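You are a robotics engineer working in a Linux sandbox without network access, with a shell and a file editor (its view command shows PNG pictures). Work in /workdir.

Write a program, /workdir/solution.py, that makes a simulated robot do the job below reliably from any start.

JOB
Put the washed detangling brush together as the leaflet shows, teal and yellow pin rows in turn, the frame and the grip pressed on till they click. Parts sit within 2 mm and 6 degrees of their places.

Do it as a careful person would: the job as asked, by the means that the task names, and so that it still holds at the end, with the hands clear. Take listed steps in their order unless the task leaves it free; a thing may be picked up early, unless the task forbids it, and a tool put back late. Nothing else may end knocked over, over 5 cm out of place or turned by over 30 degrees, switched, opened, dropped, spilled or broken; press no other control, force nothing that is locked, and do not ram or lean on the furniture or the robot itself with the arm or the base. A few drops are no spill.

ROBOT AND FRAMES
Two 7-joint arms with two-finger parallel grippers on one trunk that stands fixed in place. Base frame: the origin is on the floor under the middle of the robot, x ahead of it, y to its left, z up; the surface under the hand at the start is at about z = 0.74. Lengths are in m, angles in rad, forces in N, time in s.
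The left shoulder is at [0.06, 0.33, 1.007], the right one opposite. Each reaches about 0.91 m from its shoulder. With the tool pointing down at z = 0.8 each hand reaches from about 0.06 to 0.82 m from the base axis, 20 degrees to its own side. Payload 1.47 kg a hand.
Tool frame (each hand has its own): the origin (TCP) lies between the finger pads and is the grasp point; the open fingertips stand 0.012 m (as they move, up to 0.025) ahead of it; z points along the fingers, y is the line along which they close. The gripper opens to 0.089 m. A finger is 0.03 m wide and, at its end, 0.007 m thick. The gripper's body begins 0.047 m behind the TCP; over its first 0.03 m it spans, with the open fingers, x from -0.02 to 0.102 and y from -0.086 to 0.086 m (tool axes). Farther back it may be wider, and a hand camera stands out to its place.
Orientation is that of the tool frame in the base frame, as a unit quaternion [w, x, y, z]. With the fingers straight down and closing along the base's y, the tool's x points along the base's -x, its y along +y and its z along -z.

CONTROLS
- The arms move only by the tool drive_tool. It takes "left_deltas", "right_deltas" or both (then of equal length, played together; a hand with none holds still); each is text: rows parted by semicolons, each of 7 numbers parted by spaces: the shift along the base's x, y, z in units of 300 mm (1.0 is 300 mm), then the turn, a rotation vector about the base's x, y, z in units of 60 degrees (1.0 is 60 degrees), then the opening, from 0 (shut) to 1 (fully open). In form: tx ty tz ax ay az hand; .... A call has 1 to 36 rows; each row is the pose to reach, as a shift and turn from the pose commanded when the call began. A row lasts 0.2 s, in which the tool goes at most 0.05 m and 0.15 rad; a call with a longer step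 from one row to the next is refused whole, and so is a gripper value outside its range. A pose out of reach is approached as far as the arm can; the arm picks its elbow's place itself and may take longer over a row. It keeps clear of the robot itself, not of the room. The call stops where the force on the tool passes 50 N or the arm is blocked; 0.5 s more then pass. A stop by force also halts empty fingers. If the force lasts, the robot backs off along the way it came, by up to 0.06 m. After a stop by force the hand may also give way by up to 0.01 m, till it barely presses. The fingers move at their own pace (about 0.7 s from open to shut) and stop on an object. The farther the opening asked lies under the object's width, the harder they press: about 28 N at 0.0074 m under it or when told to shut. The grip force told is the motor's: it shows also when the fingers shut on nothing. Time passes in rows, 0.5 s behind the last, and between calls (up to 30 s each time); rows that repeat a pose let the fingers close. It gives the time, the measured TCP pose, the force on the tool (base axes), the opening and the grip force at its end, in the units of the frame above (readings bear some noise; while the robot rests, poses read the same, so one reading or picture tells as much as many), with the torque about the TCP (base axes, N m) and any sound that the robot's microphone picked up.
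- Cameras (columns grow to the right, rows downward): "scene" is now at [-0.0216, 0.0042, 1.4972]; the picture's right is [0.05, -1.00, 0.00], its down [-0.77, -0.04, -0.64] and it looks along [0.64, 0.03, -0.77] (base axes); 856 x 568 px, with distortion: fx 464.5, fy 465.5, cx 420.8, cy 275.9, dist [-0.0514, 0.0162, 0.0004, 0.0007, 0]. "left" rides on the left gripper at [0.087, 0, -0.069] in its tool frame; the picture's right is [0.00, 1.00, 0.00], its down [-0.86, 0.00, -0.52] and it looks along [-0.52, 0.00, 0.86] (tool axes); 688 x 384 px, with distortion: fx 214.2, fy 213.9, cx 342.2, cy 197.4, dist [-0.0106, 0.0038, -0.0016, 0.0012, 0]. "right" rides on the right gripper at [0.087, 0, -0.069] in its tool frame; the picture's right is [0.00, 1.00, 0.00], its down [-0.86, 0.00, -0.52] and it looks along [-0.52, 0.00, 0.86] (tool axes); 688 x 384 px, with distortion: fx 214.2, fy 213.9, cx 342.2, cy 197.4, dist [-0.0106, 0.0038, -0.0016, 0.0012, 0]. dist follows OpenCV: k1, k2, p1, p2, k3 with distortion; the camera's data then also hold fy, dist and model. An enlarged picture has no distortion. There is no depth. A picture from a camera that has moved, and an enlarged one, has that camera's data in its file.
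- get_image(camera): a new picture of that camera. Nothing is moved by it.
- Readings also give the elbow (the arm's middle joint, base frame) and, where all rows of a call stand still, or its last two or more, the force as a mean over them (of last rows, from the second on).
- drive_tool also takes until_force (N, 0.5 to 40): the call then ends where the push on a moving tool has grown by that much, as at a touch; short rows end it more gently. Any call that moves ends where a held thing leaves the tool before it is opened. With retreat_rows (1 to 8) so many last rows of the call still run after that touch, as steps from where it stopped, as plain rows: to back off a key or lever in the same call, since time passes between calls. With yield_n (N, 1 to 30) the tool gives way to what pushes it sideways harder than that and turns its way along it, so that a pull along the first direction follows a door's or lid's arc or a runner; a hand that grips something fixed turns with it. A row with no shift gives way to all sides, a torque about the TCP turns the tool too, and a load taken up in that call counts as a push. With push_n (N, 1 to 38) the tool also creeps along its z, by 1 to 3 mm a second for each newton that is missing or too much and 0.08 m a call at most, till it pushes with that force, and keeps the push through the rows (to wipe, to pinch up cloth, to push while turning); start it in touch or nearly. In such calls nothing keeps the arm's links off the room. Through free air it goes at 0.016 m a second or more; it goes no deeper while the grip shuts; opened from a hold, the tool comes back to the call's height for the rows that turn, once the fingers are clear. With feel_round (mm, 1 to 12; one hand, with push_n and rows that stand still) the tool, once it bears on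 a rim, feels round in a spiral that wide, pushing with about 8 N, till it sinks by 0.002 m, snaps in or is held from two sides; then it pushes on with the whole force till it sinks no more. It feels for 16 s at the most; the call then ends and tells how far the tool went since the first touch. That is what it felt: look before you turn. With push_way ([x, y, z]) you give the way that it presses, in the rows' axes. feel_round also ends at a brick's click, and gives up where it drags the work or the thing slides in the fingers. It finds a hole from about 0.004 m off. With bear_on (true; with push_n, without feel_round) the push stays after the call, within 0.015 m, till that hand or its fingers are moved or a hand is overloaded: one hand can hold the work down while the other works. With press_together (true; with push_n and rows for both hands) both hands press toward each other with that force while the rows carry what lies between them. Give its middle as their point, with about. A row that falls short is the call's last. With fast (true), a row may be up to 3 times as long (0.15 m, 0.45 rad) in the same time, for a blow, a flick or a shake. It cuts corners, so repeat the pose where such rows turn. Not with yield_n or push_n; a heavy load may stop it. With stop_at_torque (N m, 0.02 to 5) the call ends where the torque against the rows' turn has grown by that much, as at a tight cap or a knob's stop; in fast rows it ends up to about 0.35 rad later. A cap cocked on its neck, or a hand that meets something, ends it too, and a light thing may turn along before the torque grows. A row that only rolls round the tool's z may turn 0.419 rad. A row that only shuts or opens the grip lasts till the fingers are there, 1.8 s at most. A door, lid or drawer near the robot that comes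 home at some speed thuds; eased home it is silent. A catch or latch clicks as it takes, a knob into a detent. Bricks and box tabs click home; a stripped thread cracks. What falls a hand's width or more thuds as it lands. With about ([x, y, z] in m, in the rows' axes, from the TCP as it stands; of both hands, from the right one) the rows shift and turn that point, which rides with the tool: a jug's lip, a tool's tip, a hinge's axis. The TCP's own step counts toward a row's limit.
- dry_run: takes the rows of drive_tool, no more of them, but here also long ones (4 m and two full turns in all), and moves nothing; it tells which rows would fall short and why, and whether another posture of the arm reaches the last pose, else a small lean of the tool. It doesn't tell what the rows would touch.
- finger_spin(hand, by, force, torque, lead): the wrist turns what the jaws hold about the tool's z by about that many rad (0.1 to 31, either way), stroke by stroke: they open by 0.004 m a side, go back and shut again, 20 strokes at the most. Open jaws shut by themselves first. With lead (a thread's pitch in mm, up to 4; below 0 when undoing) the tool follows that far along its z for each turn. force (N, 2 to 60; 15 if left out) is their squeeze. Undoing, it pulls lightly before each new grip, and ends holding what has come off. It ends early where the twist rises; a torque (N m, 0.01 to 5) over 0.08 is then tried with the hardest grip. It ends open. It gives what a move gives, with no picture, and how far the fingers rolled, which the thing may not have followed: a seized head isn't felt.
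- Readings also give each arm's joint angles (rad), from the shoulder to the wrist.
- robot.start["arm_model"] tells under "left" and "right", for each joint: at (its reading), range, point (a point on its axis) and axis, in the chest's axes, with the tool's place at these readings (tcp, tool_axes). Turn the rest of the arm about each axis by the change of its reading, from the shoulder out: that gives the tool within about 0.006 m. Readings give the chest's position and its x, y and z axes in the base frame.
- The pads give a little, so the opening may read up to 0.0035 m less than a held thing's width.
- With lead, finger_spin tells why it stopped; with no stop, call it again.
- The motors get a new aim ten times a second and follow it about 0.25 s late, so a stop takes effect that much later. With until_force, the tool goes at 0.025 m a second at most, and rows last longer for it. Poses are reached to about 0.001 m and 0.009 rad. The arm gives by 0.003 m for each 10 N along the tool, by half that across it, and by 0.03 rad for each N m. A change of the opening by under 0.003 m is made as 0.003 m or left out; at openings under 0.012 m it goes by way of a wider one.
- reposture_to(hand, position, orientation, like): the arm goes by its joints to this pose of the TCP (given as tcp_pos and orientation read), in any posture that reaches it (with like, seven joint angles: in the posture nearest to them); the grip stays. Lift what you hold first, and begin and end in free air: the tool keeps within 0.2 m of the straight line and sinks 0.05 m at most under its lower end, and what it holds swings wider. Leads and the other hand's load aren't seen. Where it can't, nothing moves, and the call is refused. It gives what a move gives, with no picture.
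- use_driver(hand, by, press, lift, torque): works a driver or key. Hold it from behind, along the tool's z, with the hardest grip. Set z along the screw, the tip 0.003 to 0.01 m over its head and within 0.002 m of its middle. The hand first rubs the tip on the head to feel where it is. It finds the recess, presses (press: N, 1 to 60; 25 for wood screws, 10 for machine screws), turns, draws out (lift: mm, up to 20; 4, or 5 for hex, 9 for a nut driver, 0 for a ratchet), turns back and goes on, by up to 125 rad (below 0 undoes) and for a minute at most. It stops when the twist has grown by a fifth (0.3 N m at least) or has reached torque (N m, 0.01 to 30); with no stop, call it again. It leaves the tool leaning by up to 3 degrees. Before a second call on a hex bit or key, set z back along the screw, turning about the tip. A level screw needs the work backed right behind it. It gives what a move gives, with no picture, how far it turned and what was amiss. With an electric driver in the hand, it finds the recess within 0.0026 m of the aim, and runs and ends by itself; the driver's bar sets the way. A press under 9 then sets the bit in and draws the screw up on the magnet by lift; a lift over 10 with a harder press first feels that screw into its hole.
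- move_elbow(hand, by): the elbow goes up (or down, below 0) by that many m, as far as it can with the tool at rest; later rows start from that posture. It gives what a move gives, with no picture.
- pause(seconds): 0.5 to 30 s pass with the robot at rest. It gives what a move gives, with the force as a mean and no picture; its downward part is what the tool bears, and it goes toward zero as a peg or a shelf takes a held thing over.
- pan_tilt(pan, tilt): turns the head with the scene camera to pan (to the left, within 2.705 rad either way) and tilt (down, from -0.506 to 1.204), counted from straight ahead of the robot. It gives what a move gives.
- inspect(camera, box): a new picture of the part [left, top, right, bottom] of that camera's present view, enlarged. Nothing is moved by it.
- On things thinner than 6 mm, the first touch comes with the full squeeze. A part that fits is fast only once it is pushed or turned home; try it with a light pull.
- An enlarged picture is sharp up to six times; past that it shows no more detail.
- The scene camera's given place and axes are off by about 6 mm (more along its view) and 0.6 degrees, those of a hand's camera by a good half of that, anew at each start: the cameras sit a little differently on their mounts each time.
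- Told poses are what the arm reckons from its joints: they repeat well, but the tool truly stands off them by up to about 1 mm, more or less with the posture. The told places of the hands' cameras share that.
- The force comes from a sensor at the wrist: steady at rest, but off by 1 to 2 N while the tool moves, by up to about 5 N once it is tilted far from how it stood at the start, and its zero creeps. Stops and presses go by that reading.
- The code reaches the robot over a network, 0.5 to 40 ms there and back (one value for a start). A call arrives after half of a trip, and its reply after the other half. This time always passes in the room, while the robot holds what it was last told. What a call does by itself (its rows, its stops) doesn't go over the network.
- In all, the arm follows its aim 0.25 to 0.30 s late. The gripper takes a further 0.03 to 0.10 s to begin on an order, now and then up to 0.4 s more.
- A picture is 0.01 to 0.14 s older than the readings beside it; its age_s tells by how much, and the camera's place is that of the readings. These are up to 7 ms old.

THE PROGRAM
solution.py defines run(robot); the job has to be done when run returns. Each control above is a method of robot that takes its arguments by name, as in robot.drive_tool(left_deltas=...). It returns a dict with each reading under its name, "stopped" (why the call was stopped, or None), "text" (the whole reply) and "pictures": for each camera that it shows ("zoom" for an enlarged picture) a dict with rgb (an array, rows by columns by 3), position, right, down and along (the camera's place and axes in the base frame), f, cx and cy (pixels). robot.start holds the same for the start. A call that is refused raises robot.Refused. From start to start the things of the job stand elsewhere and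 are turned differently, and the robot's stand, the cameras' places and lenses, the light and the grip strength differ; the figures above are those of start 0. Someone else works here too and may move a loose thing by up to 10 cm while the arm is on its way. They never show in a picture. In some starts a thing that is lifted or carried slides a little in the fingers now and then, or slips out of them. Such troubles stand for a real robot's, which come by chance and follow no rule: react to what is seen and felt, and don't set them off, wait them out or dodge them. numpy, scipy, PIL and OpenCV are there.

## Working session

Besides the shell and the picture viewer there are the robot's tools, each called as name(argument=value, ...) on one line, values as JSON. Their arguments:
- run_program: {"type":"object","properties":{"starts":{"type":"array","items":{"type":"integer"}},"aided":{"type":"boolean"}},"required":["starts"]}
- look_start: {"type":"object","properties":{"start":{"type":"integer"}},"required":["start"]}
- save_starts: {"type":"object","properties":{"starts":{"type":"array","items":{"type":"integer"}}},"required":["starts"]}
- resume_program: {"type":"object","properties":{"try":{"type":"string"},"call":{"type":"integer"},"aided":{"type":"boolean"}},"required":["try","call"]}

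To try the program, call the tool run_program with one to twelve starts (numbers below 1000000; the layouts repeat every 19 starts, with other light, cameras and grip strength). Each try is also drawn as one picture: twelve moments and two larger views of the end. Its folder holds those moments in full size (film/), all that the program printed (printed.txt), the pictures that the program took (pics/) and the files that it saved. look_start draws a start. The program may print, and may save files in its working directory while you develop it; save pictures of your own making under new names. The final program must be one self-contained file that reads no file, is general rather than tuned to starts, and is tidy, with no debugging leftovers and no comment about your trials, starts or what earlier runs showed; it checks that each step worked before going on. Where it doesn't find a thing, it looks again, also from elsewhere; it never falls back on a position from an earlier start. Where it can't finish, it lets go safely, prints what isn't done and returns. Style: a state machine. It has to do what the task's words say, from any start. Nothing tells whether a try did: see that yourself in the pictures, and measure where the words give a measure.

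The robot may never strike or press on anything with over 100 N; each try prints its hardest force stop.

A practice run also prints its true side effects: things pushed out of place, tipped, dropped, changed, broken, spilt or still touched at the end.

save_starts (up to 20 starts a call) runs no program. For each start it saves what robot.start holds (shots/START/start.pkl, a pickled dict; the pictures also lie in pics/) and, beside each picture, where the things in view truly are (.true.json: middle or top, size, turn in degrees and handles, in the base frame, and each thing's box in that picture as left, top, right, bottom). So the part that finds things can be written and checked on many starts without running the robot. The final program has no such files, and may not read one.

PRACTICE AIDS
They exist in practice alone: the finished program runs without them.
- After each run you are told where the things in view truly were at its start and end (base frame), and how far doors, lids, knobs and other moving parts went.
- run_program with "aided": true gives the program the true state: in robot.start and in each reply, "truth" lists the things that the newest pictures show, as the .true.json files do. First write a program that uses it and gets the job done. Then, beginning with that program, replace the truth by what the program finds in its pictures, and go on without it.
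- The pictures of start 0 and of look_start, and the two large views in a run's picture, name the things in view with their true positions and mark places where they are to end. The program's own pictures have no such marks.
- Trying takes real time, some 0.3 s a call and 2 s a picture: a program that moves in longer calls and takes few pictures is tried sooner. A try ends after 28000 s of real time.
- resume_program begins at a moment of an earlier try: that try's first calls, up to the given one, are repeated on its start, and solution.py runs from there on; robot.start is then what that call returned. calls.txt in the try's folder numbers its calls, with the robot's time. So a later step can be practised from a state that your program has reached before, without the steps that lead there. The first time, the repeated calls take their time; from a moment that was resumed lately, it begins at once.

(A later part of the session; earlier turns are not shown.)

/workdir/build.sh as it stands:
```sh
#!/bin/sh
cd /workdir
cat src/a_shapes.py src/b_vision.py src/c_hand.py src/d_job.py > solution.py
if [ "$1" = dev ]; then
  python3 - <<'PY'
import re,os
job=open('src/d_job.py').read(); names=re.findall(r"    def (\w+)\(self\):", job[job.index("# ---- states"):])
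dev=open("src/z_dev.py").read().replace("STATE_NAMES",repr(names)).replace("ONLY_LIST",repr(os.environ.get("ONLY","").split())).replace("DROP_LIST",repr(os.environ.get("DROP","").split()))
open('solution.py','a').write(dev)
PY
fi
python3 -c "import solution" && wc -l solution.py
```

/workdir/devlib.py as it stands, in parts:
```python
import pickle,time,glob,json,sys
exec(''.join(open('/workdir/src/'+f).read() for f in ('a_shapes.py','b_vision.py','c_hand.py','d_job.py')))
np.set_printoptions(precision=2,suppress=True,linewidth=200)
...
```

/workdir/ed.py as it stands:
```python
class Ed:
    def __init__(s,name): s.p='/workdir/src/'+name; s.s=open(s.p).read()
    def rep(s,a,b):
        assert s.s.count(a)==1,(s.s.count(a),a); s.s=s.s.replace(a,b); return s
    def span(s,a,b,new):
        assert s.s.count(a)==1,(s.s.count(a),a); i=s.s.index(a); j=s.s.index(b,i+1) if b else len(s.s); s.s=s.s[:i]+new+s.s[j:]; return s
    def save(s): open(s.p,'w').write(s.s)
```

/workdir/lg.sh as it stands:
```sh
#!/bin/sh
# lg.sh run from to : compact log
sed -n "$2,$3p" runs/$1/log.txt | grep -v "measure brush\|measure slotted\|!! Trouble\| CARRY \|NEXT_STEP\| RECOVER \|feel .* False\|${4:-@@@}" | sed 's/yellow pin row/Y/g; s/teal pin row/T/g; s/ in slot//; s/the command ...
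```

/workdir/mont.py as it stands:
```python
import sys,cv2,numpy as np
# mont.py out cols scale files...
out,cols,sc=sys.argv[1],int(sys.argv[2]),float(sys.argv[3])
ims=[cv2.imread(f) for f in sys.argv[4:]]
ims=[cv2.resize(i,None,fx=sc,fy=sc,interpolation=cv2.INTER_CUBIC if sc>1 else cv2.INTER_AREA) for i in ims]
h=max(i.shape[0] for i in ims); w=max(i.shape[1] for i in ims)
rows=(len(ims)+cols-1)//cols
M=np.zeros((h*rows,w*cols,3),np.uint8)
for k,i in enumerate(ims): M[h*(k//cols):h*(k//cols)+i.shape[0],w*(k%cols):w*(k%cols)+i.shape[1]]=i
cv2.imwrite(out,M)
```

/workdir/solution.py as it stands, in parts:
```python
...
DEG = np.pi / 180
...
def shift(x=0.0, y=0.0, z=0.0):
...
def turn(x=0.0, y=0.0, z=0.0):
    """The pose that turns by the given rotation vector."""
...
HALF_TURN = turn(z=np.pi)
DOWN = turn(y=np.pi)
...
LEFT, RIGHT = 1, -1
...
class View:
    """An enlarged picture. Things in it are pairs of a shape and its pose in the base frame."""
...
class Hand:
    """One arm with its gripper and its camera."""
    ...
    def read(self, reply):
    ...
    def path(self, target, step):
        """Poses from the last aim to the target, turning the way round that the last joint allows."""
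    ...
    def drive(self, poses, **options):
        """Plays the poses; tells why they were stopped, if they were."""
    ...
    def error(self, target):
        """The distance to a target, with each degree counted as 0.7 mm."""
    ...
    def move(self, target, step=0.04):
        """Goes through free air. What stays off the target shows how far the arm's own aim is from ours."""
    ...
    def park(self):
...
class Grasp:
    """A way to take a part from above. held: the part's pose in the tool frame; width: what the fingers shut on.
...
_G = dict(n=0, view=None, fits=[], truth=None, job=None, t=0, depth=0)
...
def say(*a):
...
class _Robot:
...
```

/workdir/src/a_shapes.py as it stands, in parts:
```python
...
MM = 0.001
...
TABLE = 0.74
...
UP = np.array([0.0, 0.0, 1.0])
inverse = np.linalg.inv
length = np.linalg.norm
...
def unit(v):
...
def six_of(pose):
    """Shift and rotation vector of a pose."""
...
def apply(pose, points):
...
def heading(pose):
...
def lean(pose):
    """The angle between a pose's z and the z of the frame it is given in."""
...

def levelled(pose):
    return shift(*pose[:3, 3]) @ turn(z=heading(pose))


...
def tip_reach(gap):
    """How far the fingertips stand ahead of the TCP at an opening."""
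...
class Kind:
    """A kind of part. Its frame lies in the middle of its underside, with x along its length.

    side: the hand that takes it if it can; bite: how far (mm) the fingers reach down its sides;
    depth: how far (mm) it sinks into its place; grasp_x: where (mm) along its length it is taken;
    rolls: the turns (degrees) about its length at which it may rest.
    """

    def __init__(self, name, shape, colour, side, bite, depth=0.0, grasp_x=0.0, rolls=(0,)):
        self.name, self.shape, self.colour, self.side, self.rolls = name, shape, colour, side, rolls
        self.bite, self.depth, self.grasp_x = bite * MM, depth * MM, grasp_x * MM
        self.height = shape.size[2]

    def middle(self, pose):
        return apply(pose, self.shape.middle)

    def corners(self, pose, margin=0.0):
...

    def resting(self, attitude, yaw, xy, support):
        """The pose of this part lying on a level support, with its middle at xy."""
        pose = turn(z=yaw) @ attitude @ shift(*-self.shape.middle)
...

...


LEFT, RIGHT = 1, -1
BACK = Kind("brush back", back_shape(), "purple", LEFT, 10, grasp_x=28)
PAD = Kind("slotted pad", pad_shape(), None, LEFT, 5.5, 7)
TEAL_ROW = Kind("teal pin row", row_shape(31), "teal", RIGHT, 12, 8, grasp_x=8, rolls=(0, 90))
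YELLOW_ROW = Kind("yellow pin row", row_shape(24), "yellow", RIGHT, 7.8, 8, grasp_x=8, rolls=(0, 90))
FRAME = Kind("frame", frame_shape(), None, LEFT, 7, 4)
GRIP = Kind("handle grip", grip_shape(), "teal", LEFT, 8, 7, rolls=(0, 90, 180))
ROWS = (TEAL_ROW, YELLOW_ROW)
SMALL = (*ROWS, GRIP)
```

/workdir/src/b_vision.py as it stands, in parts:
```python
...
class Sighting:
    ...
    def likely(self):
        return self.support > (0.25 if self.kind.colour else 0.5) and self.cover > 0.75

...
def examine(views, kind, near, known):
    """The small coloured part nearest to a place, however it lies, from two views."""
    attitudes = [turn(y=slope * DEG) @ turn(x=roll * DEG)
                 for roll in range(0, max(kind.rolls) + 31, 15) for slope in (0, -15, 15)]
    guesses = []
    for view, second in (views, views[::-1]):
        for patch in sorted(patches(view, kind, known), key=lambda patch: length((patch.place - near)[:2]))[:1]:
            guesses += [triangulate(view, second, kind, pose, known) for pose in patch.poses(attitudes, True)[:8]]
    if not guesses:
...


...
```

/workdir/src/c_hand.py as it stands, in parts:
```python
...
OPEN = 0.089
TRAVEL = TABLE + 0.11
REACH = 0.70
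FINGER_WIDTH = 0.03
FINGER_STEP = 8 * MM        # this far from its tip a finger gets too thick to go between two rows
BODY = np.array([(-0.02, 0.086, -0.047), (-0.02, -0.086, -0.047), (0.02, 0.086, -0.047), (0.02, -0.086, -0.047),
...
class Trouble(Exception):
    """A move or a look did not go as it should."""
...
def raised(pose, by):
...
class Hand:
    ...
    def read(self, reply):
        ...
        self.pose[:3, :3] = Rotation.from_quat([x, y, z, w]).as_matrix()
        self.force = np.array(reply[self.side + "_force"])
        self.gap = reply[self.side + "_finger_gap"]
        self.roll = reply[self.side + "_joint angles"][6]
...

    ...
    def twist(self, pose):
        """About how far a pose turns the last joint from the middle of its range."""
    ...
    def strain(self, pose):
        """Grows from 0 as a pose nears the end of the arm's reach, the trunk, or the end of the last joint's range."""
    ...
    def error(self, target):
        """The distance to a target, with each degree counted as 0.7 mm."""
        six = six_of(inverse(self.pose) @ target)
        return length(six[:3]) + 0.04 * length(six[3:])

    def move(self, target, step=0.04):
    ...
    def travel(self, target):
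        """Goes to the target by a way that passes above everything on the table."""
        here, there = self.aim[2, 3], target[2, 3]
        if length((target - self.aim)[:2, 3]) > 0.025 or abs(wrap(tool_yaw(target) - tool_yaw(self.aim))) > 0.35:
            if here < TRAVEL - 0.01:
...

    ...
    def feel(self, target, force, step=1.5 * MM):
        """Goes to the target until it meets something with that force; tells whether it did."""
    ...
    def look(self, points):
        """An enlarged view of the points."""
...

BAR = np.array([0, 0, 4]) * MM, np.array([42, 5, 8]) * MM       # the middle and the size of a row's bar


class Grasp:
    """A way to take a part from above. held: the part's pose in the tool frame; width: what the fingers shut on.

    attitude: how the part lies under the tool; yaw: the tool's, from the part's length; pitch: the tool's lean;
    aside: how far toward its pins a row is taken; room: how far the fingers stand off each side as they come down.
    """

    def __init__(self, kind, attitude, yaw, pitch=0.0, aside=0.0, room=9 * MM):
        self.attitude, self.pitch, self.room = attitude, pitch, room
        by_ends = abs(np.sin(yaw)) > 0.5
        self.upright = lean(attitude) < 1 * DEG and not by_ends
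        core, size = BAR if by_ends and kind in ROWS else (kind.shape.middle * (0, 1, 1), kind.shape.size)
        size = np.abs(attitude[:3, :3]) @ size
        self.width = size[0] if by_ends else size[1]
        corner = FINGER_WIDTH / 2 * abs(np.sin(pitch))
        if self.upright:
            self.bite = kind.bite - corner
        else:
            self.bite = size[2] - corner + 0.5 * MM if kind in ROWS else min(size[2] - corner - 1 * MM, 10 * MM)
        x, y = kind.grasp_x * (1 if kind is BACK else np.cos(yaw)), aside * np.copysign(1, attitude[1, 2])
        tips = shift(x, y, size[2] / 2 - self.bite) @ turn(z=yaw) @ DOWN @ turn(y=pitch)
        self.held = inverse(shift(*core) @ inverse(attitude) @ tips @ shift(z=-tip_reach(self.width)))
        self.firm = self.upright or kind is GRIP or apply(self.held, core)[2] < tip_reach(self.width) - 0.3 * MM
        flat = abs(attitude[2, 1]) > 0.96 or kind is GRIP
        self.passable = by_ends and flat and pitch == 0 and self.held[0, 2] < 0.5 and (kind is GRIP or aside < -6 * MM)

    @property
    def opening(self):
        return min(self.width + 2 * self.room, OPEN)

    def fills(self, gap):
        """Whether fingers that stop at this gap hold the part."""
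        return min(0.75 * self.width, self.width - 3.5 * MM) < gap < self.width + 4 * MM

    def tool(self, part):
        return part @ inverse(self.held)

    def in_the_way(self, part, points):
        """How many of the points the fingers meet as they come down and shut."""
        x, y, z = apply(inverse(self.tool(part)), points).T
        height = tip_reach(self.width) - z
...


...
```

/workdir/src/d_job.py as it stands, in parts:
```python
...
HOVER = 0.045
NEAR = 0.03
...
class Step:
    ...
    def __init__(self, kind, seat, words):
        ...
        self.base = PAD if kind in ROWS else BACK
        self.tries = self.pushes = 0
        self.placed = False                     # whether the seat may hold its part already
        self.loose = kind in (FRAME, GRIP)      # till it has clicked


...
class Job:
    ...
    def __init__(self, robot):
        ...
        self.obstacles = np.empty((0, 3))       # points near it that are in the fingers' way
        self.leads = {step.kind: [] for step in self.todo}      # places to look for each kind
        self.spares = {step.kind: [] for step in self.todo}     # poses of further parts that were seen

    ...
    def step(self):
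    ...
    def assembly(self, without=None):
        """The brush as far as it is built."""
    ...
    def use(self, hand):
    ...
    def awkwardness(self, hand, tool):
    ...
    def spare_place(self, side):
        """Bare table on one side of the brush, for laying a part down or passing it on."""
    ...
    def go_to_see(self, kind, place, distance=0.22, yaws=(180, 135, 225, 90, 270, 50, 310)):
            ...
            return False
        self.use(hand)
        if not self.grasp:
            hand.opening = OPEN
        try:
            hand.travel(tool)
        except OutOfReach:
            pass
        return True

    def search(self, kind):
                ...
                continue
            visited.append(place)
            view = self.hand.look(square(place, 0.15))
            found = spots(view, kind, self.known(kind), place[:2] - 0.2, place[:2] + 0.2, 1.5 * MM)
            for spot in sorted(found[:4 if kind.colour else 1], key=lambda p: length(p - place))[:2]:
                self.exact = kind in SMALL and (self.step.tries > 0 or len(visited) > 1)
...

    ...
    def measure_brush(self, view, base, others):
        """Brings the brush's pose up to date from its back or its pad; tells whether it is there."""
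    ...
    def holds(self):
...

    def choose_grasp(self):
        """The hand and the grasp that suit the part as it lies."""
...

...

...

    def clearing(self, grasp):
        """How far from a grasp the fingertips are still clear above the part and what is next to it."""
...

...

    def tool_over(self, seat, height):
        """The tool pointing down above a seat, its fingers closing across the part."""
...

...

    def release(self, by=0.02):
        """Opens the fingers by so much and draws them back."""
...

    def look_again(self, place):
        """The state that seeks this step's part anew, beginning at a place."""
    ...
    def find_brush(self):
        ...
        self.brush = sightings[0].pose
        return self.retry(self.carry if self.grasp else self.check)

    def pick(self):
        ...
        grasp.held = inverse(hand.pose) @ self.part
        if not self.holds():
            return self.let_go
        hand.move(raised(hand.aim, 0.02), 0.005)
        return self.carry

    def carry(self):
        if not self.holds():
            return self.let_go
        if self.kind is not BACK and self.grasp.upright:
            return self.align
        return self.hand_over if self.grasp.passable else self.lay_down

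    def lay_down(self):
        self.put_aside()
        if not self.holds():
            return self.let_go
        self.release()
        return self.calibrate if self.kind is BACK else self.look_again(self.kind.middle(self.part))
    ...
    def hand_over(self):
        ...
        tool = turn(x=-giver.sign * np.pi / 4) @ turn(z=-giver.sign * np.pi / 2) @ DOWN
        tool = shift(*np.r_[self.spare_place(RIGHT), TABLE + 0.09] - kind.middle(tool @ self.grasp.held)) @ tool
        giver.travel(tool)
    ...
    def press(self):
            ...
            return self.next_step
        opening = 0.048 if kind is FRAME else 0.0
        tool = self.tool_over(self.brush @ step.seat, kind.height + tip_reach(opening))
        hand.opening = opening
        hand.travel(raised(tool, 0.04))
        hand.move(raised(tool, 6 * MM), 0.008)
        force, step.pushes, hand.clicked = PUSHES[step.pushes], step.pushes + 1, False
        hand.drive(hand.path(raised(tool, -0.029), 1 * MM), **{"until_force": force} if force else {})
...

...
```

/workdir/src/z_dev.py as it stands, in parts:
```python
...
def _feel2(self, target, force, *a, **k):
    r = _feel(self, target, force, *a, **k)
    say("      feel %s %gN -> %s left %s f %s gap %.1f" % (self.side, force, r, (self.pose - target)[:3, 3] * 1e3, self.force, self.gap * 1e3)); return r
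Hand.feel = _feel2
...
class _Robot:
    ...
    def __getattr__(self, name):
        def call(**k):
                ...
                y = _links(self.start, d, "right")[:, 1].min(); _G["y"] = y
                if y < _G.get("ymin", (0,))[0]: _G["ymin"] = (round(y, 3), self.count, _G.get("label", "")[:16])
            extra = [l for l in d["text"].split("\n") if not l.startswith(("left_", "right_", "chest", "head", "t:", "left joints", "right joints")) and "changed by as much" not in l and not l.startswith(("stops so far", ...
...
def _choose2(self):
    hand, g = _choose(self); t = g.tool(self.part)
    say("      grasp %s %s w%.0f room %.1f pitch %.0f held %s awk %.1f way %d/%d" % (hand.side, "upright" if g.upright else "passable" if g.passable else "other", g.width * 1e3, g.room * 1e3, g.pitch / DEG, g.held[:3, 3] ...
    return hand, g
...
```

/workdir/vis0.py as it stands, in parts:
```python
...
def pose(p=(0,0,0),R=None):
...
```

```bash
cd /workdir && ./lg.sh 021_start15 344 440 "fit teal.*c1.00" | head -56; ./lg.sh 021_start15 303 330 "fit teal" | head -12
```

```text
 932 c607 LET_GO [Y 6] try 1 R gap 0.0
 935 c609 FIND [Y 6] try 2 R gap 4.0
 v128 examine Y [372.5 32.8 769.4] y176.4 l21.6 s0.48 c0.83 err [0.5 0.8 0.4] tilt 22
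 944 c618 PICK [Y 6] try 2 R gap 88.4
 grasp R upright w5 room 9.0 pitch 24 held [-1.8 0. 48.2] awk 3.0 way 0/4623
 v129 measure Y [372.4 32.5 769.8] y176.4 l21.6 s0.83 c0.97 err [0.4 0.5 0.8] tilt 22
 960 c624 LET_GO [Y 6] try 2 R gap 0.0
 962 c626 FIND [Y 6] try 3 R gap 4.0
 v132 examine Y [367.9 12.2 764.3] y178.7 l0.6 s0.40 c0.82 err [-4.1 1.2 -6.7] tilt 0 BAD
 974 c636 PICK [Y 6] try 3 R gap 88.8
 grasp R upright w5 room 9.0 pitch 18 held [1.2 0. 46.9] awk 1.3 way 0/4538
 v133 measure Y [367.8 12. 764.6] y178.7 l0.6 s0.61 c0.94 err [-4.2 1. -6.4] tilt 0
 995 c644 ALIGN [Y 6] try 3 R gap 7.2
 v134 measure Y [380. 27.5 800. ] y-178.1 l0.4 s0.28 c0.23 err [-5. -2.5 -6. ] tilt 3 BAD
 v134 measure Y [380.3 27.5 799.9] y-178.3 l7.7 s0.28 c0.17 err [-4.7 -2.5 -6.1] tilt 3 BAD
 998 c647 LAY_DOWN [Y 6] try 3 R gap 7.2
 feel R 4N -> True L [0.3 -0. 9.3] f [-0.4 0.8 0.6] gap 7.2
 1007 c653 FIND [Y 6] try 4 R gap 27.2
 v137 examine Y [396.3 -163.7 751.7] y-0.3 l0.3 s0.51 c0.93 err [0.3 0.3 -0.3] tilt 0
 1018 c663 PICK [Y 6] try 4 R gap 88.8
 grasp R upright w5 room 9.0 pitch 0 held [8. -0. 40.8] awk 0.0 way 0/707
 v138 measure Y [395.8 -163.8 751.8] y-0.0 l0.3 s0.84 c1.00 err [-0.2 0.2 -0.2] tilt 0
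 >> row 5 (right hand): the held thing L the tool; 
 1035 c672 ALIGN [Y 6] try 5 R gap 6.0
 v139 measure Y [380.4 31.3 799.9] y1.4 l0.4 s0.24 c0.20 err [-0.6 -1.7 -0.1] tilt 15 BAD
 v139 measure Y [380.4 31.4 801.8] y0.8 l1.7 s0.26 c0.23 err [-0.6 -1.6 1.8] tilt 15 BAD
 1041 c677 LAY_DOWN [Y 6] try 5 R gap 6.4
 feel R 4N -> True L [-0.2 -0.5 7.9] f [-0.3 0.9 0.3] gap 6.4
 1054 c684 FIND [Y 6] try 6 R gap 26.0
 v142 examine Y [390.4 -164.5 752. ] y2.4 l8.9 s0.51 c0.77 err [0.4 1.5 0. ] tilt 16
 1064 c694 PICK [Y 6] try 6 R gap 88.8
 grasp R upright w5 room 9.0 pitch 0 held [8. -0. 40.8] awk 0.0 way 0/619
 v143 measure Y [390.3 -164.8 751.9] y2.5 l9.0 s0.47 c0.71 err [0.3 1.2 -0.1] tilt 16
 1074 c699 FIND [Y 6] try 7 R gap 22.4
 v146 examine Y [390.4 -164.6 751.8] y2.4 l9.1 s0.51 c0.77 err [0.4 1.4 -0.2] tilt 16
 1084 c709 PICK [Y 6] try 7 R gap 88.4
 grasp R upright w5 room 9.0 pitch 0 held [8. -0. 40.8] awk 0.0 way 0/619
 v147 measure Y [389.5 -164.8 751.8] y2.6 l9.4 s0.42 c0.69 err [-0.5 1.2 -0.2] tilt 16 BAD
 1095 c714 FIND [Y 6] try 8 R gap 22.4
 v150 examine Y: none
 v156 examine Y: none
 v159 examine Y: none
 v161 examine Y: none
 v164 examine Y: none
 v166 examine Y: none
 v169 examine Y: none
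 v171 examine Y [390.7 -164.5 751.8] y2.4 l9.3 s0.48 c0.81 err [0.7 1.5 -0.2] tilt 16
 1207 c795 PICK [Y 6] try 8 R gap 88.8
 grasp R upright w5 room 9.0 pitch 0 held [8. -0. 40.8] awk 0.0 way 0/605
 v172 measure Y [389.7 -164.6 751.8] y2.6 l9.7 s0.46 c0.66 err [-0.3 1.4 -0.2] tilt 16
 1217 c800 FIND [Y 6] try 9 R gap 22.8
 v175 examine Y [390.5 -164.7 751.8] y2.3 l9.0 s0.51 c0.76 err [0.5 1.3 -0.2] tilt 16
 1227 c810 PICK [Y 6] try 9 R gap 88.4
 grasp R upright w5 room 9.0 pitch 0 held [8. -0. 40.8] awk 0.0 way 0/597
 v176 measure Y [389.7 -164.8 751.8] y2.6 l9.4 s0.46 c0.69 err [-0.3 1.2 -0.2] tilt 16
 1237 c815 FIND [Y 6] try 10 R gap 22.4
 813 c532 FIND [Y 4] try 2 R gap 4.0
 v114 examine Y [298. -0.6 741.4] y176.7 l89.4 s0.75 c1.00 err [0. 0.4 -0.6] tilt 90
 823 c541 PICK [Y 4] try 2 R gap 88.4
 grasp R passable w42 room 9.0 pitch 0 held [-6. 0. 20.6] awk 0.8 way 3/2292
 v115 measure Y [298.1 0.4 742. ] y176.8 l89.7 s0.74 c0.95 err [0.1 1.4 -0. ] tilt 90
 843 c550 HAND_OVER [Y 4] try 2 R gap 42.0
 v116 measure Y [390.6 -167.7 831.6] y-179.7 l45.2 s0.90 c1.00 err [0.6 1.3 1.6] tilt 45
 866 c563 ALIGN [Y 4] try 2 L gap 4.4
 v117 measure Y [381. 2.6 800.8] y-178.8 l0.2 s0.87 c1.00 err [1. 0.6 1.8] tilt 0
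 v117 measure Y [380.9 2.6 801.9] y-178.9 l2.6 s0.91 c1.00 err [0.9 0.6 2.9] tilt 0
 v118 measure Y [380.3 2.3 776.4] y-179.4 l0.5 s0.84 c1.00 err [0.3 0.3 1.4] tilt 0
 v118 measure Y [380.6 2.3 778.3] y-179.4 l2.6 s0.87 c1.00 err [0.6 0.3 3.3] tilt 0
```

```bash
cd /workdir && python3 mont.py pics/a.png 3 0.62 runs/021_start15/ov/{128,129,132,134,137,143}.jpg
```

```text
(no output)
```

View /workdir/pics/a.png

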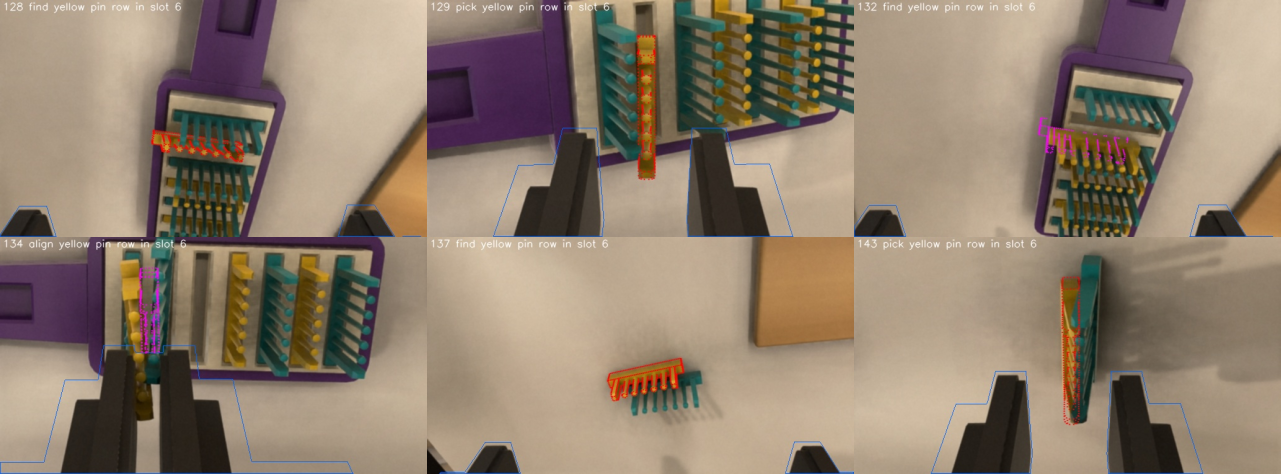

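```bash
cd /workdir
./build.sh dev; cat >> solution.py <<'EOF'
def run(robot):
    r = _Robot(robot); R = Hand(r, RIGHT); L = Hand(r, LEFT); L.park(); R.park()
    np.set_printoptions(precision=2)
    def go(tag, T):
        poses = R.path(T, 0.04); ys = []
        for i in range(0, len(poses), 5): R.drive(poses[i:i + 5]); ys.append(_G["y"])
        out.append("%s %.2f" % (tag, min(ys)) + ("" if R.error(T) < 0.002 else " ERR"))
    def tuck():
        d = r.move_elbow(hand="right", by=0.2); R.read(d); R.aim = R.pose; out.append("tuck(%.2f)" % _G["y"])
    at = lambda x, y, z, yaw: shift(x, y, z) @ turn(z=yaw * DEG) @ DOWN
    for x, y, tucks in ((0.39, -0.17, 0), (0.39, -0.17, 1), (0.39, -0.17, 2), (0.33, -0.17, 2), (0.39, 0.27, 0)):
        give = shift(x, y - 0.015, 0.86) @ turn(x=np.pi / 4) @ turn(z=np.pi / 2) @ DOWN
        take = shift(x, y - 0.025, 0.87) @ turn(x=np.pi / 4) @ HALF_TURN @ DOWN
        out = []
        for _ in range(2): R.move(at(0.38, 0, 0.87, 200)); R.move(R.home)
        R.move(at(0.45, -0.17, 0.87, 90))
        if tucks: tuck()
        go("give", give)
        if tucks > 1: tuck()
        go("back", give @ shift(z=-0.065)); go("park", R.home)
        if tucks: tuck()
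        go("pre", take @ shift(z=-0.08)); go("take", take); go("work", at(0.38, 0.1, 0.87, 180))
        say(x, y, out)
EOF
```

```text
1748 solution.py
```

run_program(starts=[16], aided=true)

```text
start 16: the program ran to its end; ended at 184 s after 106 calls; force stops 0; side effects: none; picture: runs/022_start16/film.png
truly, at the start (base frame, m): brush back middle [0.669, 0.052, 0.748], turned -172.0 degrees; slotted pad middle [0.549, 0.323, 0.751], turned 100.0 degrees; long pin row middle [0.608, -0.158, 0.763], turned -95.0 degrees; short pin row middle [0.707, -0.166, 0.76], turned -95.0 degrees; long pin row middle [0.603, -0.213, 0.763], turned -95.0 degrees; short pin row middle [0.703, -0.221, 0.76], turned -95.0 degrees; long pin row middle [0.598, -0.267, 0.763], turned -95.0 degrees; short pin row middle [0.698, -0.276, 0.76], turned -95.0 degrees; long pin row middle [0.594, -0.322, 0.763], turned -95.0 degrees; grey frame middle [0.725, 0.295, 0.759], turned -90.0 degrees; handle grip middle [0.661, 0.288, 0.755], turned -68.0 degrees; parts board middle [0.715, 0.325, 0.747], turned -90.0 degrees; parts board middle [0.69, -0.255, 0.747], turned -95.0 degrees
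truly, at the end (base frame, m): brush back middle [0.669, 0.052, 0.748], turned -172.0 degrees; slotted pad middle [0.549, 0.323, 0.751], turned 100.0 degrees; long pin row middle [0.608, -0.158, 0.763], turned -95.0 degrees; short pin row middle [0.707, -0.166, 0.76], turned -95.0 degrees; long pin row middle [0.603, -0.213, 0.763], turned -95.0 degrees; short pin row middle [0.703, -0.221, 0.76], turned -95.0 degrees; long pin row middle [0.598, -0.267, 0.763], turned -95.0 degrees; short pin row middle [0.698, -0.276, 0.76], turned -95.0 degrees; long pin row middle [0.594, -0.322, 0.763], turned -95.0 degrees; grey frame middle [0.725, 0.295, 0.759], turned -90.0 degrees; handle grip middle [0.661, 0.288, 0.755], turned -68.0 degrees; parts board middle [0.715, 0.325, 0.747], turned -90.0 degrees; folded teal t-shirt middle [0.553, 0.746, 0.769], turned -89.0 degrees
```

```bash
cd /workdir && grep -v "out of reach" runs/022_start16/log.txt | cut -c1-190
```

```text
0.39 -0.17 ['give -0.42', 'back -0.46', 'park -0.43', 'pre -0.55', 'take -0.53', 'work -0.34']
0.39 -0.17 ['tuck(-0.34)', 'give -0.51', 'back -0.53', 'park -0.52', 'tuck(-0.43)', 'pre -0.57', 'take -0.55', 'work -0.34 ERR']
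0.39 -0.17 ['tuck(-0.34)', 'give -0.54', 'tuck(-0.36)', 'back -0.39', 'park -0.43', 'tuck(-0.43)', 'pre -0.41', 'take -0.37', 'work -0.33']
0.33 -0.17 ['tuck(-0.33)', 'give -0.42', 'tuck(-0.40)', 'back -0.42', 'park -0.43', 'tuck(-0.43)', 'pre -0.46', 'take -0.45', 'work -0.35']
0.39 0.27 ['give -0.30', 'back -0.26', 'park -0.43', 'pre -0.35', 'take -0.23', 'work -0.24']
```

```bash
cd /workdir && mkdir -p bak/021 && cp src/*.py bak/021/ && cat > e1.py <<'EOF'
from ed import Ed
e=Ed('a_shapes.py')
e.rep('''def levelled(pose):''','''def apart(pose, other):
    """The distance between two poses, with each degree counted as 0.7 mm."""
    six = six_of(inverse(pose) @ other)
    return length(six[:3]) + 0.04 * length(six[3:])


def levelled(pose):''')
e.rep("depth: how far (mm) it sinks into its place; grasp_x: where (mm) along its length it is taken;","depth: how far (mm) it sinks into its place; grasp_x: how far (mm) from its middle it is taken;")
e.rep("LEFT, 10, grasp_x=28)","LEFT, 10, grasp_x=-26)")
e.save()

e=Ed('b_vision.py')
e.rep("""        return self.support > (0.25 if self.kind.colour else 0.5) and self.cover > 0.75""","""        return self.good or (self.kind.colour is not None and self.support > 0.25 and self.cover > 0.75)""")
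e.rep("""    attitudes = [turn(y=slope * DEG) @ turn(x=roll * DEG)
                 for roll in range(0, max(kind.rolls) + 31, 15) for slope in (0, -15, 15)]
""","""    attitudes = [turn(y=slope) @ turn(x=roll) for slope in np.arange(-72, 91, 18) * DEG
                 for roll in np.linspace(0, np.pi, 1 + 2 * round(5 * np.cos(slope)))]
""")
e.rep("patch.poses(attitudes, True)[:8]]","patch.poses(attitudes, True)[:16]]")
e.save()

e=Ed('c_hand.py')
e.rep('''        """The distance to a target, with each degree counted as 0.7 mm."""
        six = six_of(inverse(self.pose) @ target)
        return length(six[:3]) + 0.04 * length(six[3:])
''','''        return apart(self.pose, target)
''')
e.rep("""        self.force = np.array(reply[self.side + "_force"])
""","""        self.elbow = reply[self.side + "_elbow"]
""")
e.rep('''        here, there = self.aim[2, 3], target[2, 3]
''','''        if self.elbow[1] < ELBOW_LIMIT:
            self.read(self.robot.move_elbow(hand=self.side, by=0.2))
            self.aim = self.pose
        here, there = self.aim[2, 3], target[2, 3]
''')
e.rep('''REACH = 0.70
''','''REACH = 0.70
ELBOW_LIMIT = -0.48         # an elbow farther to the right than this is tucked in, away from the wall
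''')
e.span("BAR = np.array([0, 0, 4])",None,'''class Grasp:
    """A way to take a part from above.

    attitude: how the part lies under the tool; yaw: the tool's, from the part's length; pitch: the tool's lean;
    aside: how far the fingers are off their usual place; bite: how far down from the part's top they reach.
    """

    def __init__(self, kind, attitude, yaw, pitch=0.0, aside=0.0, bite=None):
        by_ends, bite = abs(np.sin(yaw)) > 0.5, bite or kind.bite
        if by_ends:
            along = aside - (kind.height / 2 + 6 * MM if kind in ROWS else 0)
        else:
            along = aside + kind.grasp_x * (np.cos(yaw) if kind is BACK else 1)
        frame = turn(z=-yaw) @ attitude @ shift(*-kind.shape.middle)
        x, _, z = apply(frame, kind.shape.points).T
        top = z[abs(x - along) < FINGER_WIDTH / 2].max(initial=z.min())
        level = max(top - bite, z.min() - 0.5 * MM) + FINGER_WIDTH / 2 * abs(np.sin(pitch))
        to_tips = inverse(shift(along, 0, level) @ DOWN @ turn(y=pitch)) @ frame
        x, y, z = apply(to_tips, kind.shape.points).T
        between = (abs(x) < FINGER_WIDTH / 2) & (z < 0)
        y, depth = (y[between], -z[between]) if between.any() else np.zeros((2, 1))

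        self.pitch, self.bite, self.width = pitch, top - level, np.ptp(y)
        self.held = shift(0, -(y.min() + y.max()) / 2, tip_reach(self.width)) @ to_tips     # the part, from the tool
        self.hold = min(depth[abs(y - side) < 0.5 * MM].max() for side in (y.min(), y.max()))
        self.room = 9 * MM      # how far the fingers stand off each side as they come down
        self.upright = lean(attitude) < 1 * DEG and not by_ends and aside == 0 and bite == kind.bite
        flat = abs(attitude[2, 1]) > 0.96 or (kind is GRIP and attitude[2, 2] < -0.96)
        self.passable = by_ends and flat and pitch == aside == 0 and self.held[0, 2] < 0.5
        on_edge = not by_ends and abs(attitude[2, 1]) < 0.1 and lean(attitude) > 35 * DEG
        self.laid = turn(x=30 * DEG * on_edge) @ attitude       # how to set it down, so that it comes to lie flat

    @property
    def opening(self):
        return min(self.width + 2 * self.room, OPEN)

    def fills(self, gap):
        """Whether fingers that stop at this gap hold the part, and nothing else."""
        least = max(min(0.75 * self.width, self.width - 3.5 * MM), 1 * MM)
        return least < gap < max(1.08 * self.width, self.width + 1.3 * MM)

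    def tool(self, part):
        return part @ inverse(self.held)

    def in_the_way(self, part, points, margin=0.0):
        """The tool's y of those points that the fingers meet, higher than the margin, as they come down and shut."""
        x, y, z = apply(inverse(self.tool(part)), points).T
        height = tip_reach(self.width) - z
        outer = self.opening / 2 + np.where(height > FINGER_STEP, 16 * MM, 8 * MM)
        return y[(height > margin) & (abs(x) < FINGER_WIDTH / 2 + 1 * MM) & (abs(y) > self.width / 2) & (abs(y) < outer)]

    def fit_in(self, part, points):
        """Chooses how wide to open the fingers among the points; tells how cramped that is."""
        costs = {}
        for self.room in np.array([9, 4, 1.5]) * MM:
            costs[self.room] = 2 * MM / self.room + np.sqrt(len(self.in_the_way(part, points)))
        self.room = min(costs, key=costs.get)
        return costs[self.room]


def nearest_rest(pose, up=UP):
    """The attitude, rolled by whole quarter turns, that is nearest to a part's."""
    _, y, z = up @ pose[:3, :3]
    return turn(x=round(np.arctan2(y, z) / (np.pi / 2)) * np.pi / 2)


def grasps(kind, pose):
    """The ways to take a part that lies like this. A small one may be taken wherever it offers a hold."""
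    rest, as_it_lies, (x, y, z) = nearest_rest(pose), inverse(levelled(pose)) @ pose, pose[2, :3]
    ways, options = [], []
    if kind not in SMALL or lean(as_it_lies @ inverse(rest)) < 22 * DEG:
        ways += [(rest, 0)]
        options += [Grasp(kind, rest, yaw, pitch * DEG) for yaw in (0, np.pi) for pitch in range(-24, 25, 6)]
    if kind in SMALL:
        ways += [(as_it_lies, 90)] + [(turn(y=np.arctan2(-x, z)), 0)] * int(abs(y) < 0.65 and z < 0.98)
        options += [Grasp(kind, attitude, (yaw + flip) * DEG, pitch * DEG, aside * MM, bite * MM)
                    for attitude, yaw in ways for flip in (0, 180) for pitch in (0, -12, 12, -24, 24)
                    for aside in (sorted(range(-36, 45, 4), key=abs) if kind in ROWS else (0,))
                    for bite in ((10, 30) if yaw else (10, 6))]
    return [grasp for grasp in options if grasp.hold > 3.5 * MM]
''')
e.save()

e=Ed('d_job.py')
e.rep("""        self.tries = self.pushes = 0
""","""        self.tries = self.pushes = 0
        self.misses = []                        # tool poses at which the fingers did not get the part
""")
e.rep("""            visited.append(place)
""","""            visited.append(place)
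            if self.done and kind is not BACK and length(place - BACK.middle(self.brush)) < 0.13:
                self.measure_brush(self.hand.look(BACK.corners(self.brush, 0.01)), BACK, [])
""")
e.span("    def choose_grasp(self):","    def clearing(self",'''    def surroundings(self):
        """Points on the things next to this step's part."""
        points = np.vstack([self.obstacles, *[apply(pose, shape.points) for shape, pose in self.assembly()]])
        return points[length(points - self.kind.middle(self.part), axis=1) < 0.07]

    def choose_grasp(self):
        """The hand and the grasp that suit the part as it lies."""
        points = self.surroundings()

        def grasp_cost(grasp):
            missed = sum(apart(pose, grasp.tool(self.part)) < 6 * MM for pose in self.step.misses)
            return (grasp.fit_in(self.part, points) + abs(grasp.pitch) / (8 * DEG) + max(0, 4 - grasp.hold / (2 * MM))
                    + 3 * missed - 6 * grasp.upright - 2 * grasp.passable)

        def arm_cost(hand, tool):
            hover = tool @ shift(z=-HOVER)
            return (max(self.awkwardness(hand, tool), self.awkwardness(hand, hover)) + 0.1 * abs(hand.twist(tool))
                    + 4 * (hand.sign != self.kind.side) + 0.7 * (hand.error(hover) > NEAR))

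        least, best = np.inf, None
        for cost, grasp in sorted(((grasp_cost(g), g) for g in grasps(self.kind, self.part)), key=lambda o: o[0]):
            for hand in self.hands.values():
                total = cost + arm_cost(hand, grasp.tool(self.part)) if cost < least else np.inf
                if total < least:
                    least, best = total, (hand, grasp)
        if best is None:
            raise Trouble("the part offers no hold")
        return best

''')
e.span("    def tool_over(self, seat, height):","    def release(self",'''    def reach_over(self, top):
        """Brings the fingertips just above this step's part, whose top is given; returns the tool's pose in touch."""
        hand = self.hand
        hand.opening = 0.046 if self.kind is FRAME else 0.0
        tools = [raised(pose, tip_reach(hand.opening)) @ DOWN for pose in (top, top @ HALF_TURN)]
        tool = min(tools, key=lambda tool: abs(hand.twist(tool)))
        hand.travel(raised(tool, 0.04))
        hand.move(raised(tool, 6 * MM), 0.008)
        return tool

    def put_aside(self):
        """Sets the held part down on bare table; one that lies on its side, the way round that suits a hand-over."""
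        hand, kind, grasp = self.hand, self.kind, self.grasp
        if kind is BACK:
            self.part = self.site
        else:
            place = self.spare_place(hand.sign)
            options = [kind.resting(grasp.laid, yaw * DEG, place, TABLE) for yaw in (0, 90, 180, 270)]
            self.part = min(options, key=lambda p: 6 * p[1, 2] * hand.sign + abs(p[1, 0]) + hand.strain(grasp.tool(p))
                            + abs(hand.twist(grasp.tool(p))) / 2)
        tool = grasp.tool(self.part)
        hand.travel(raised(tool, 0.02))
        hand.feel(raised(tool, -8 * MM), 4)

''')
e.rep("self.carry if self.grasp else self.check)","self.carry if self.grasp else self.find)")
e.rep("""        self.use(hand)
        hand.opening = OPEN
        hand.travel(grasp.tool(self.part) @ shift(z=-HOVER))
""","""        self.use(hand)
        met = grasp.in_the_way(self.part, self.surroundings(), 2.5 * MM)
        if len(met) > 8 and kind not in ROWS:
            self.way = -0.02 * np.sign(met.mean()) * unit(grasp.tool(self.part)[:2, 1])
            return self.nudge
        hand.opening = OPEN
        hand.travel(grasp.tool(self.part) @ shift(z=-HOVER))
""")
e.rep("""        if not self.holds():
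            return self.let_go
        hand.move(raised(hand.aim, 0.02), 0.005)
        return self.carry
""",'''        if not self.holds():
            self.step.misses.append(tool)
            return self.let_go
        hand.move(raised(hand.aim, 0.02), 0.005)
        return self.carry

    def nudge(self):
        """Slides a part by its top, away from what keeps a finger off its side."""
        hand, kind = self.hand, self.kind
        middle, top = kind.middle(self.part), kind.corners(self.part)[:, 2].max()
        tool = self.reach_over(shift(*middle[:2], top) @ turn(z=heading(self.part)))
        if hand.feel(raised(tool, -0.02), 4):
            hand.drive([hand.aim] * 3 + hand.path(shift(*self.way) @ hand.aim, 2 * MM), push_n=5)
            hand.aim = hand.pose
        hand.move(raised(hand.aim, 0.02), 0.008)
        return self.look_again(middle + [*self.way, 0])
''')
e.rep("""        self.leads = {step""","""        self.way = None                         # the shift that would get it clear of them
        self.leads = {step""")
e.rep("np.r_[self.spare_place(RIGHT), TABLE + 0.09]","np.r_[self.spare_place(LEFT), TABLE + 0.09]")
e.rep("""        opening = 0.048 if kind is FRAME else 0.0
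        tool = self.tool_over(self.brush @ step.seat, kind.height + tip_reach(opening))
        hand.opening = opening
        hand.travel(raised(tool, 0.04))
        hand.move(raised(tool, 6 * MM), 0.008)
""","""        tool = self.reach_over(self.brush @ step.seat @ shift(z=kind.height))
""")
e.save()
e=Ed('z_dev.py')
e.rep('''left %s f %s gap %.1f" % (self.side, force, r, (self.pose - target)[:3, 3] * 1e3, self.force, self.gap * 1e3))''','''short %s gap %.1f" % (self.side, force, r, (self.pose - target)[:3, 3] * 1e3, self.gap * 1e3))''')
e.rep('''awk %.1f way %d/%d" % (''','''awk %.1f way %d hold %.1f" % (''').rep("g.in_the_way(self.part, self.obstacles), len(self.obstacles)))","len(g.in_the_way(self.part, self.surroundings())), g.hold * 1e3))")
e.rep('(round(y, 3), self.count','(round(float(y), 3), self.count')
e.save()
EOF
python3 e1.py && cat > t11.py <<'EOF'
from devlib import *
for kind,att in ((BACK,turn()),(PAD,turn()),(FRAME,turn()),(TEAL_ROW,turn()),(YELLOW_ROW,turn()),(GRIP,turn()),(GRIP,turn(x=np.pi/2)),(GRIP,turn(x=np.pi)),(YELLOW_ROW,turn(x=1.5)),(TEAL_ROW,turn(x=-1.6)),(YELLOW_ROW,turn(y=1.8)),(TEAL_ROW,turn(y=.4)),(YELLOW_ROW,turn(y=.8)@turn(x=1.5)),(YELLOW_ROW,turn(x=.8)),(YELLOW_ROW,turn(x=3))):
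    t=time.process_time(); P=kind.resting(att,0.3,(0.5,0),TABLE); G=grasps(kind,P); t=time.process_time()-t
    f=lambda g:'w%.1f hold%.1f p%.0f held%s'%(g.width*1e3,g.hold*1e3,g.pitch/DEG,(g.held[:3,3]*1e3).round(1))
    U=[g for g in G if g.upright]; Q=[g for g in G if g.passable]
    print(kind.name[:6],'lean %.0f'%(lean(att)/DEG),len(G),'%.1fs'%t,'up',len(U),f(min(U,key=lambda g:abs(g.pitch))) if U else '','pass',len(Q),f(Q[0]) if Q else '','' if U or Q else f(max(G,key=lambda g:min(g.hold,.008)-abs(g.pitch)*.01)))
EOF
python3 t11.py
```

```text
brush  lean 0 18 0.0s up 18 w60.0 hold10.0 p0 held[27.7  0.  25.8] pass 0  
slotte lean 0 18 0.0s up 18 w48.0 hold5.5 p0 held[ 0.   0.  28.4] pass 0  
frame lean 0 18 0.0s up 18 w60.0 hold7.0 p0 held[ 0.   0.  22.8] pass 0  
teal p lean 0 398 0.1s up 16 w4.5 hold10.7 p0 held[ 8.   0.  43.6] pass 0  
yellow lean 0 400 0.1s up 16 w4.5 hold6.5 p0 held[ 8.   0.  40.8] pass 0  
handle lean 0 44 0.0s up 18 w13.5 hold5.0 p0 held[ 0.  0. 33.] pass 0  
handle lean 90 46 0.0s up 0  pass 2 w69.0 hold10.0 p0 held[ 8.  -0.  15.5] 
handle lean 180 78 0.0s up 0  pass 4 w69.0 hold10.0 p0 held[-0.   0.   8.7] 
yellow lean 86 346 0.1s up 0  pass 2 w42.0 hold6.0 p0 held[-6.  -0.  20.7] 
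teal p lean 92 348 0.1s up 0  pass 2 w42.0 hold6.1 p0 held[-6.  -0.  20.1] 
yellow lean 103 268 0.1s up 0  pass 0  w5.0 hold9.9 p0 held[19.7  0.  35.1]
teal p lean 23 257 0.1s up 0  pass 0  w41.4 hold8.1 p0 held[-17.5  -1.6  15.1]
yellow lean 87 42 0.0s up 0  pass 0  w27.4 hold6.0 p0 held[30.  -1.   9.7]
yellow lean 46 188 0.0s up 0  pass 0  w34.2 hold9.9 p0 held[-26.6   0.   32. ]
yellow lean 172 790 0.2s up 0  pass 0  w5.0 hold10.0 p0 held[ 8.   0.  14.6]
```

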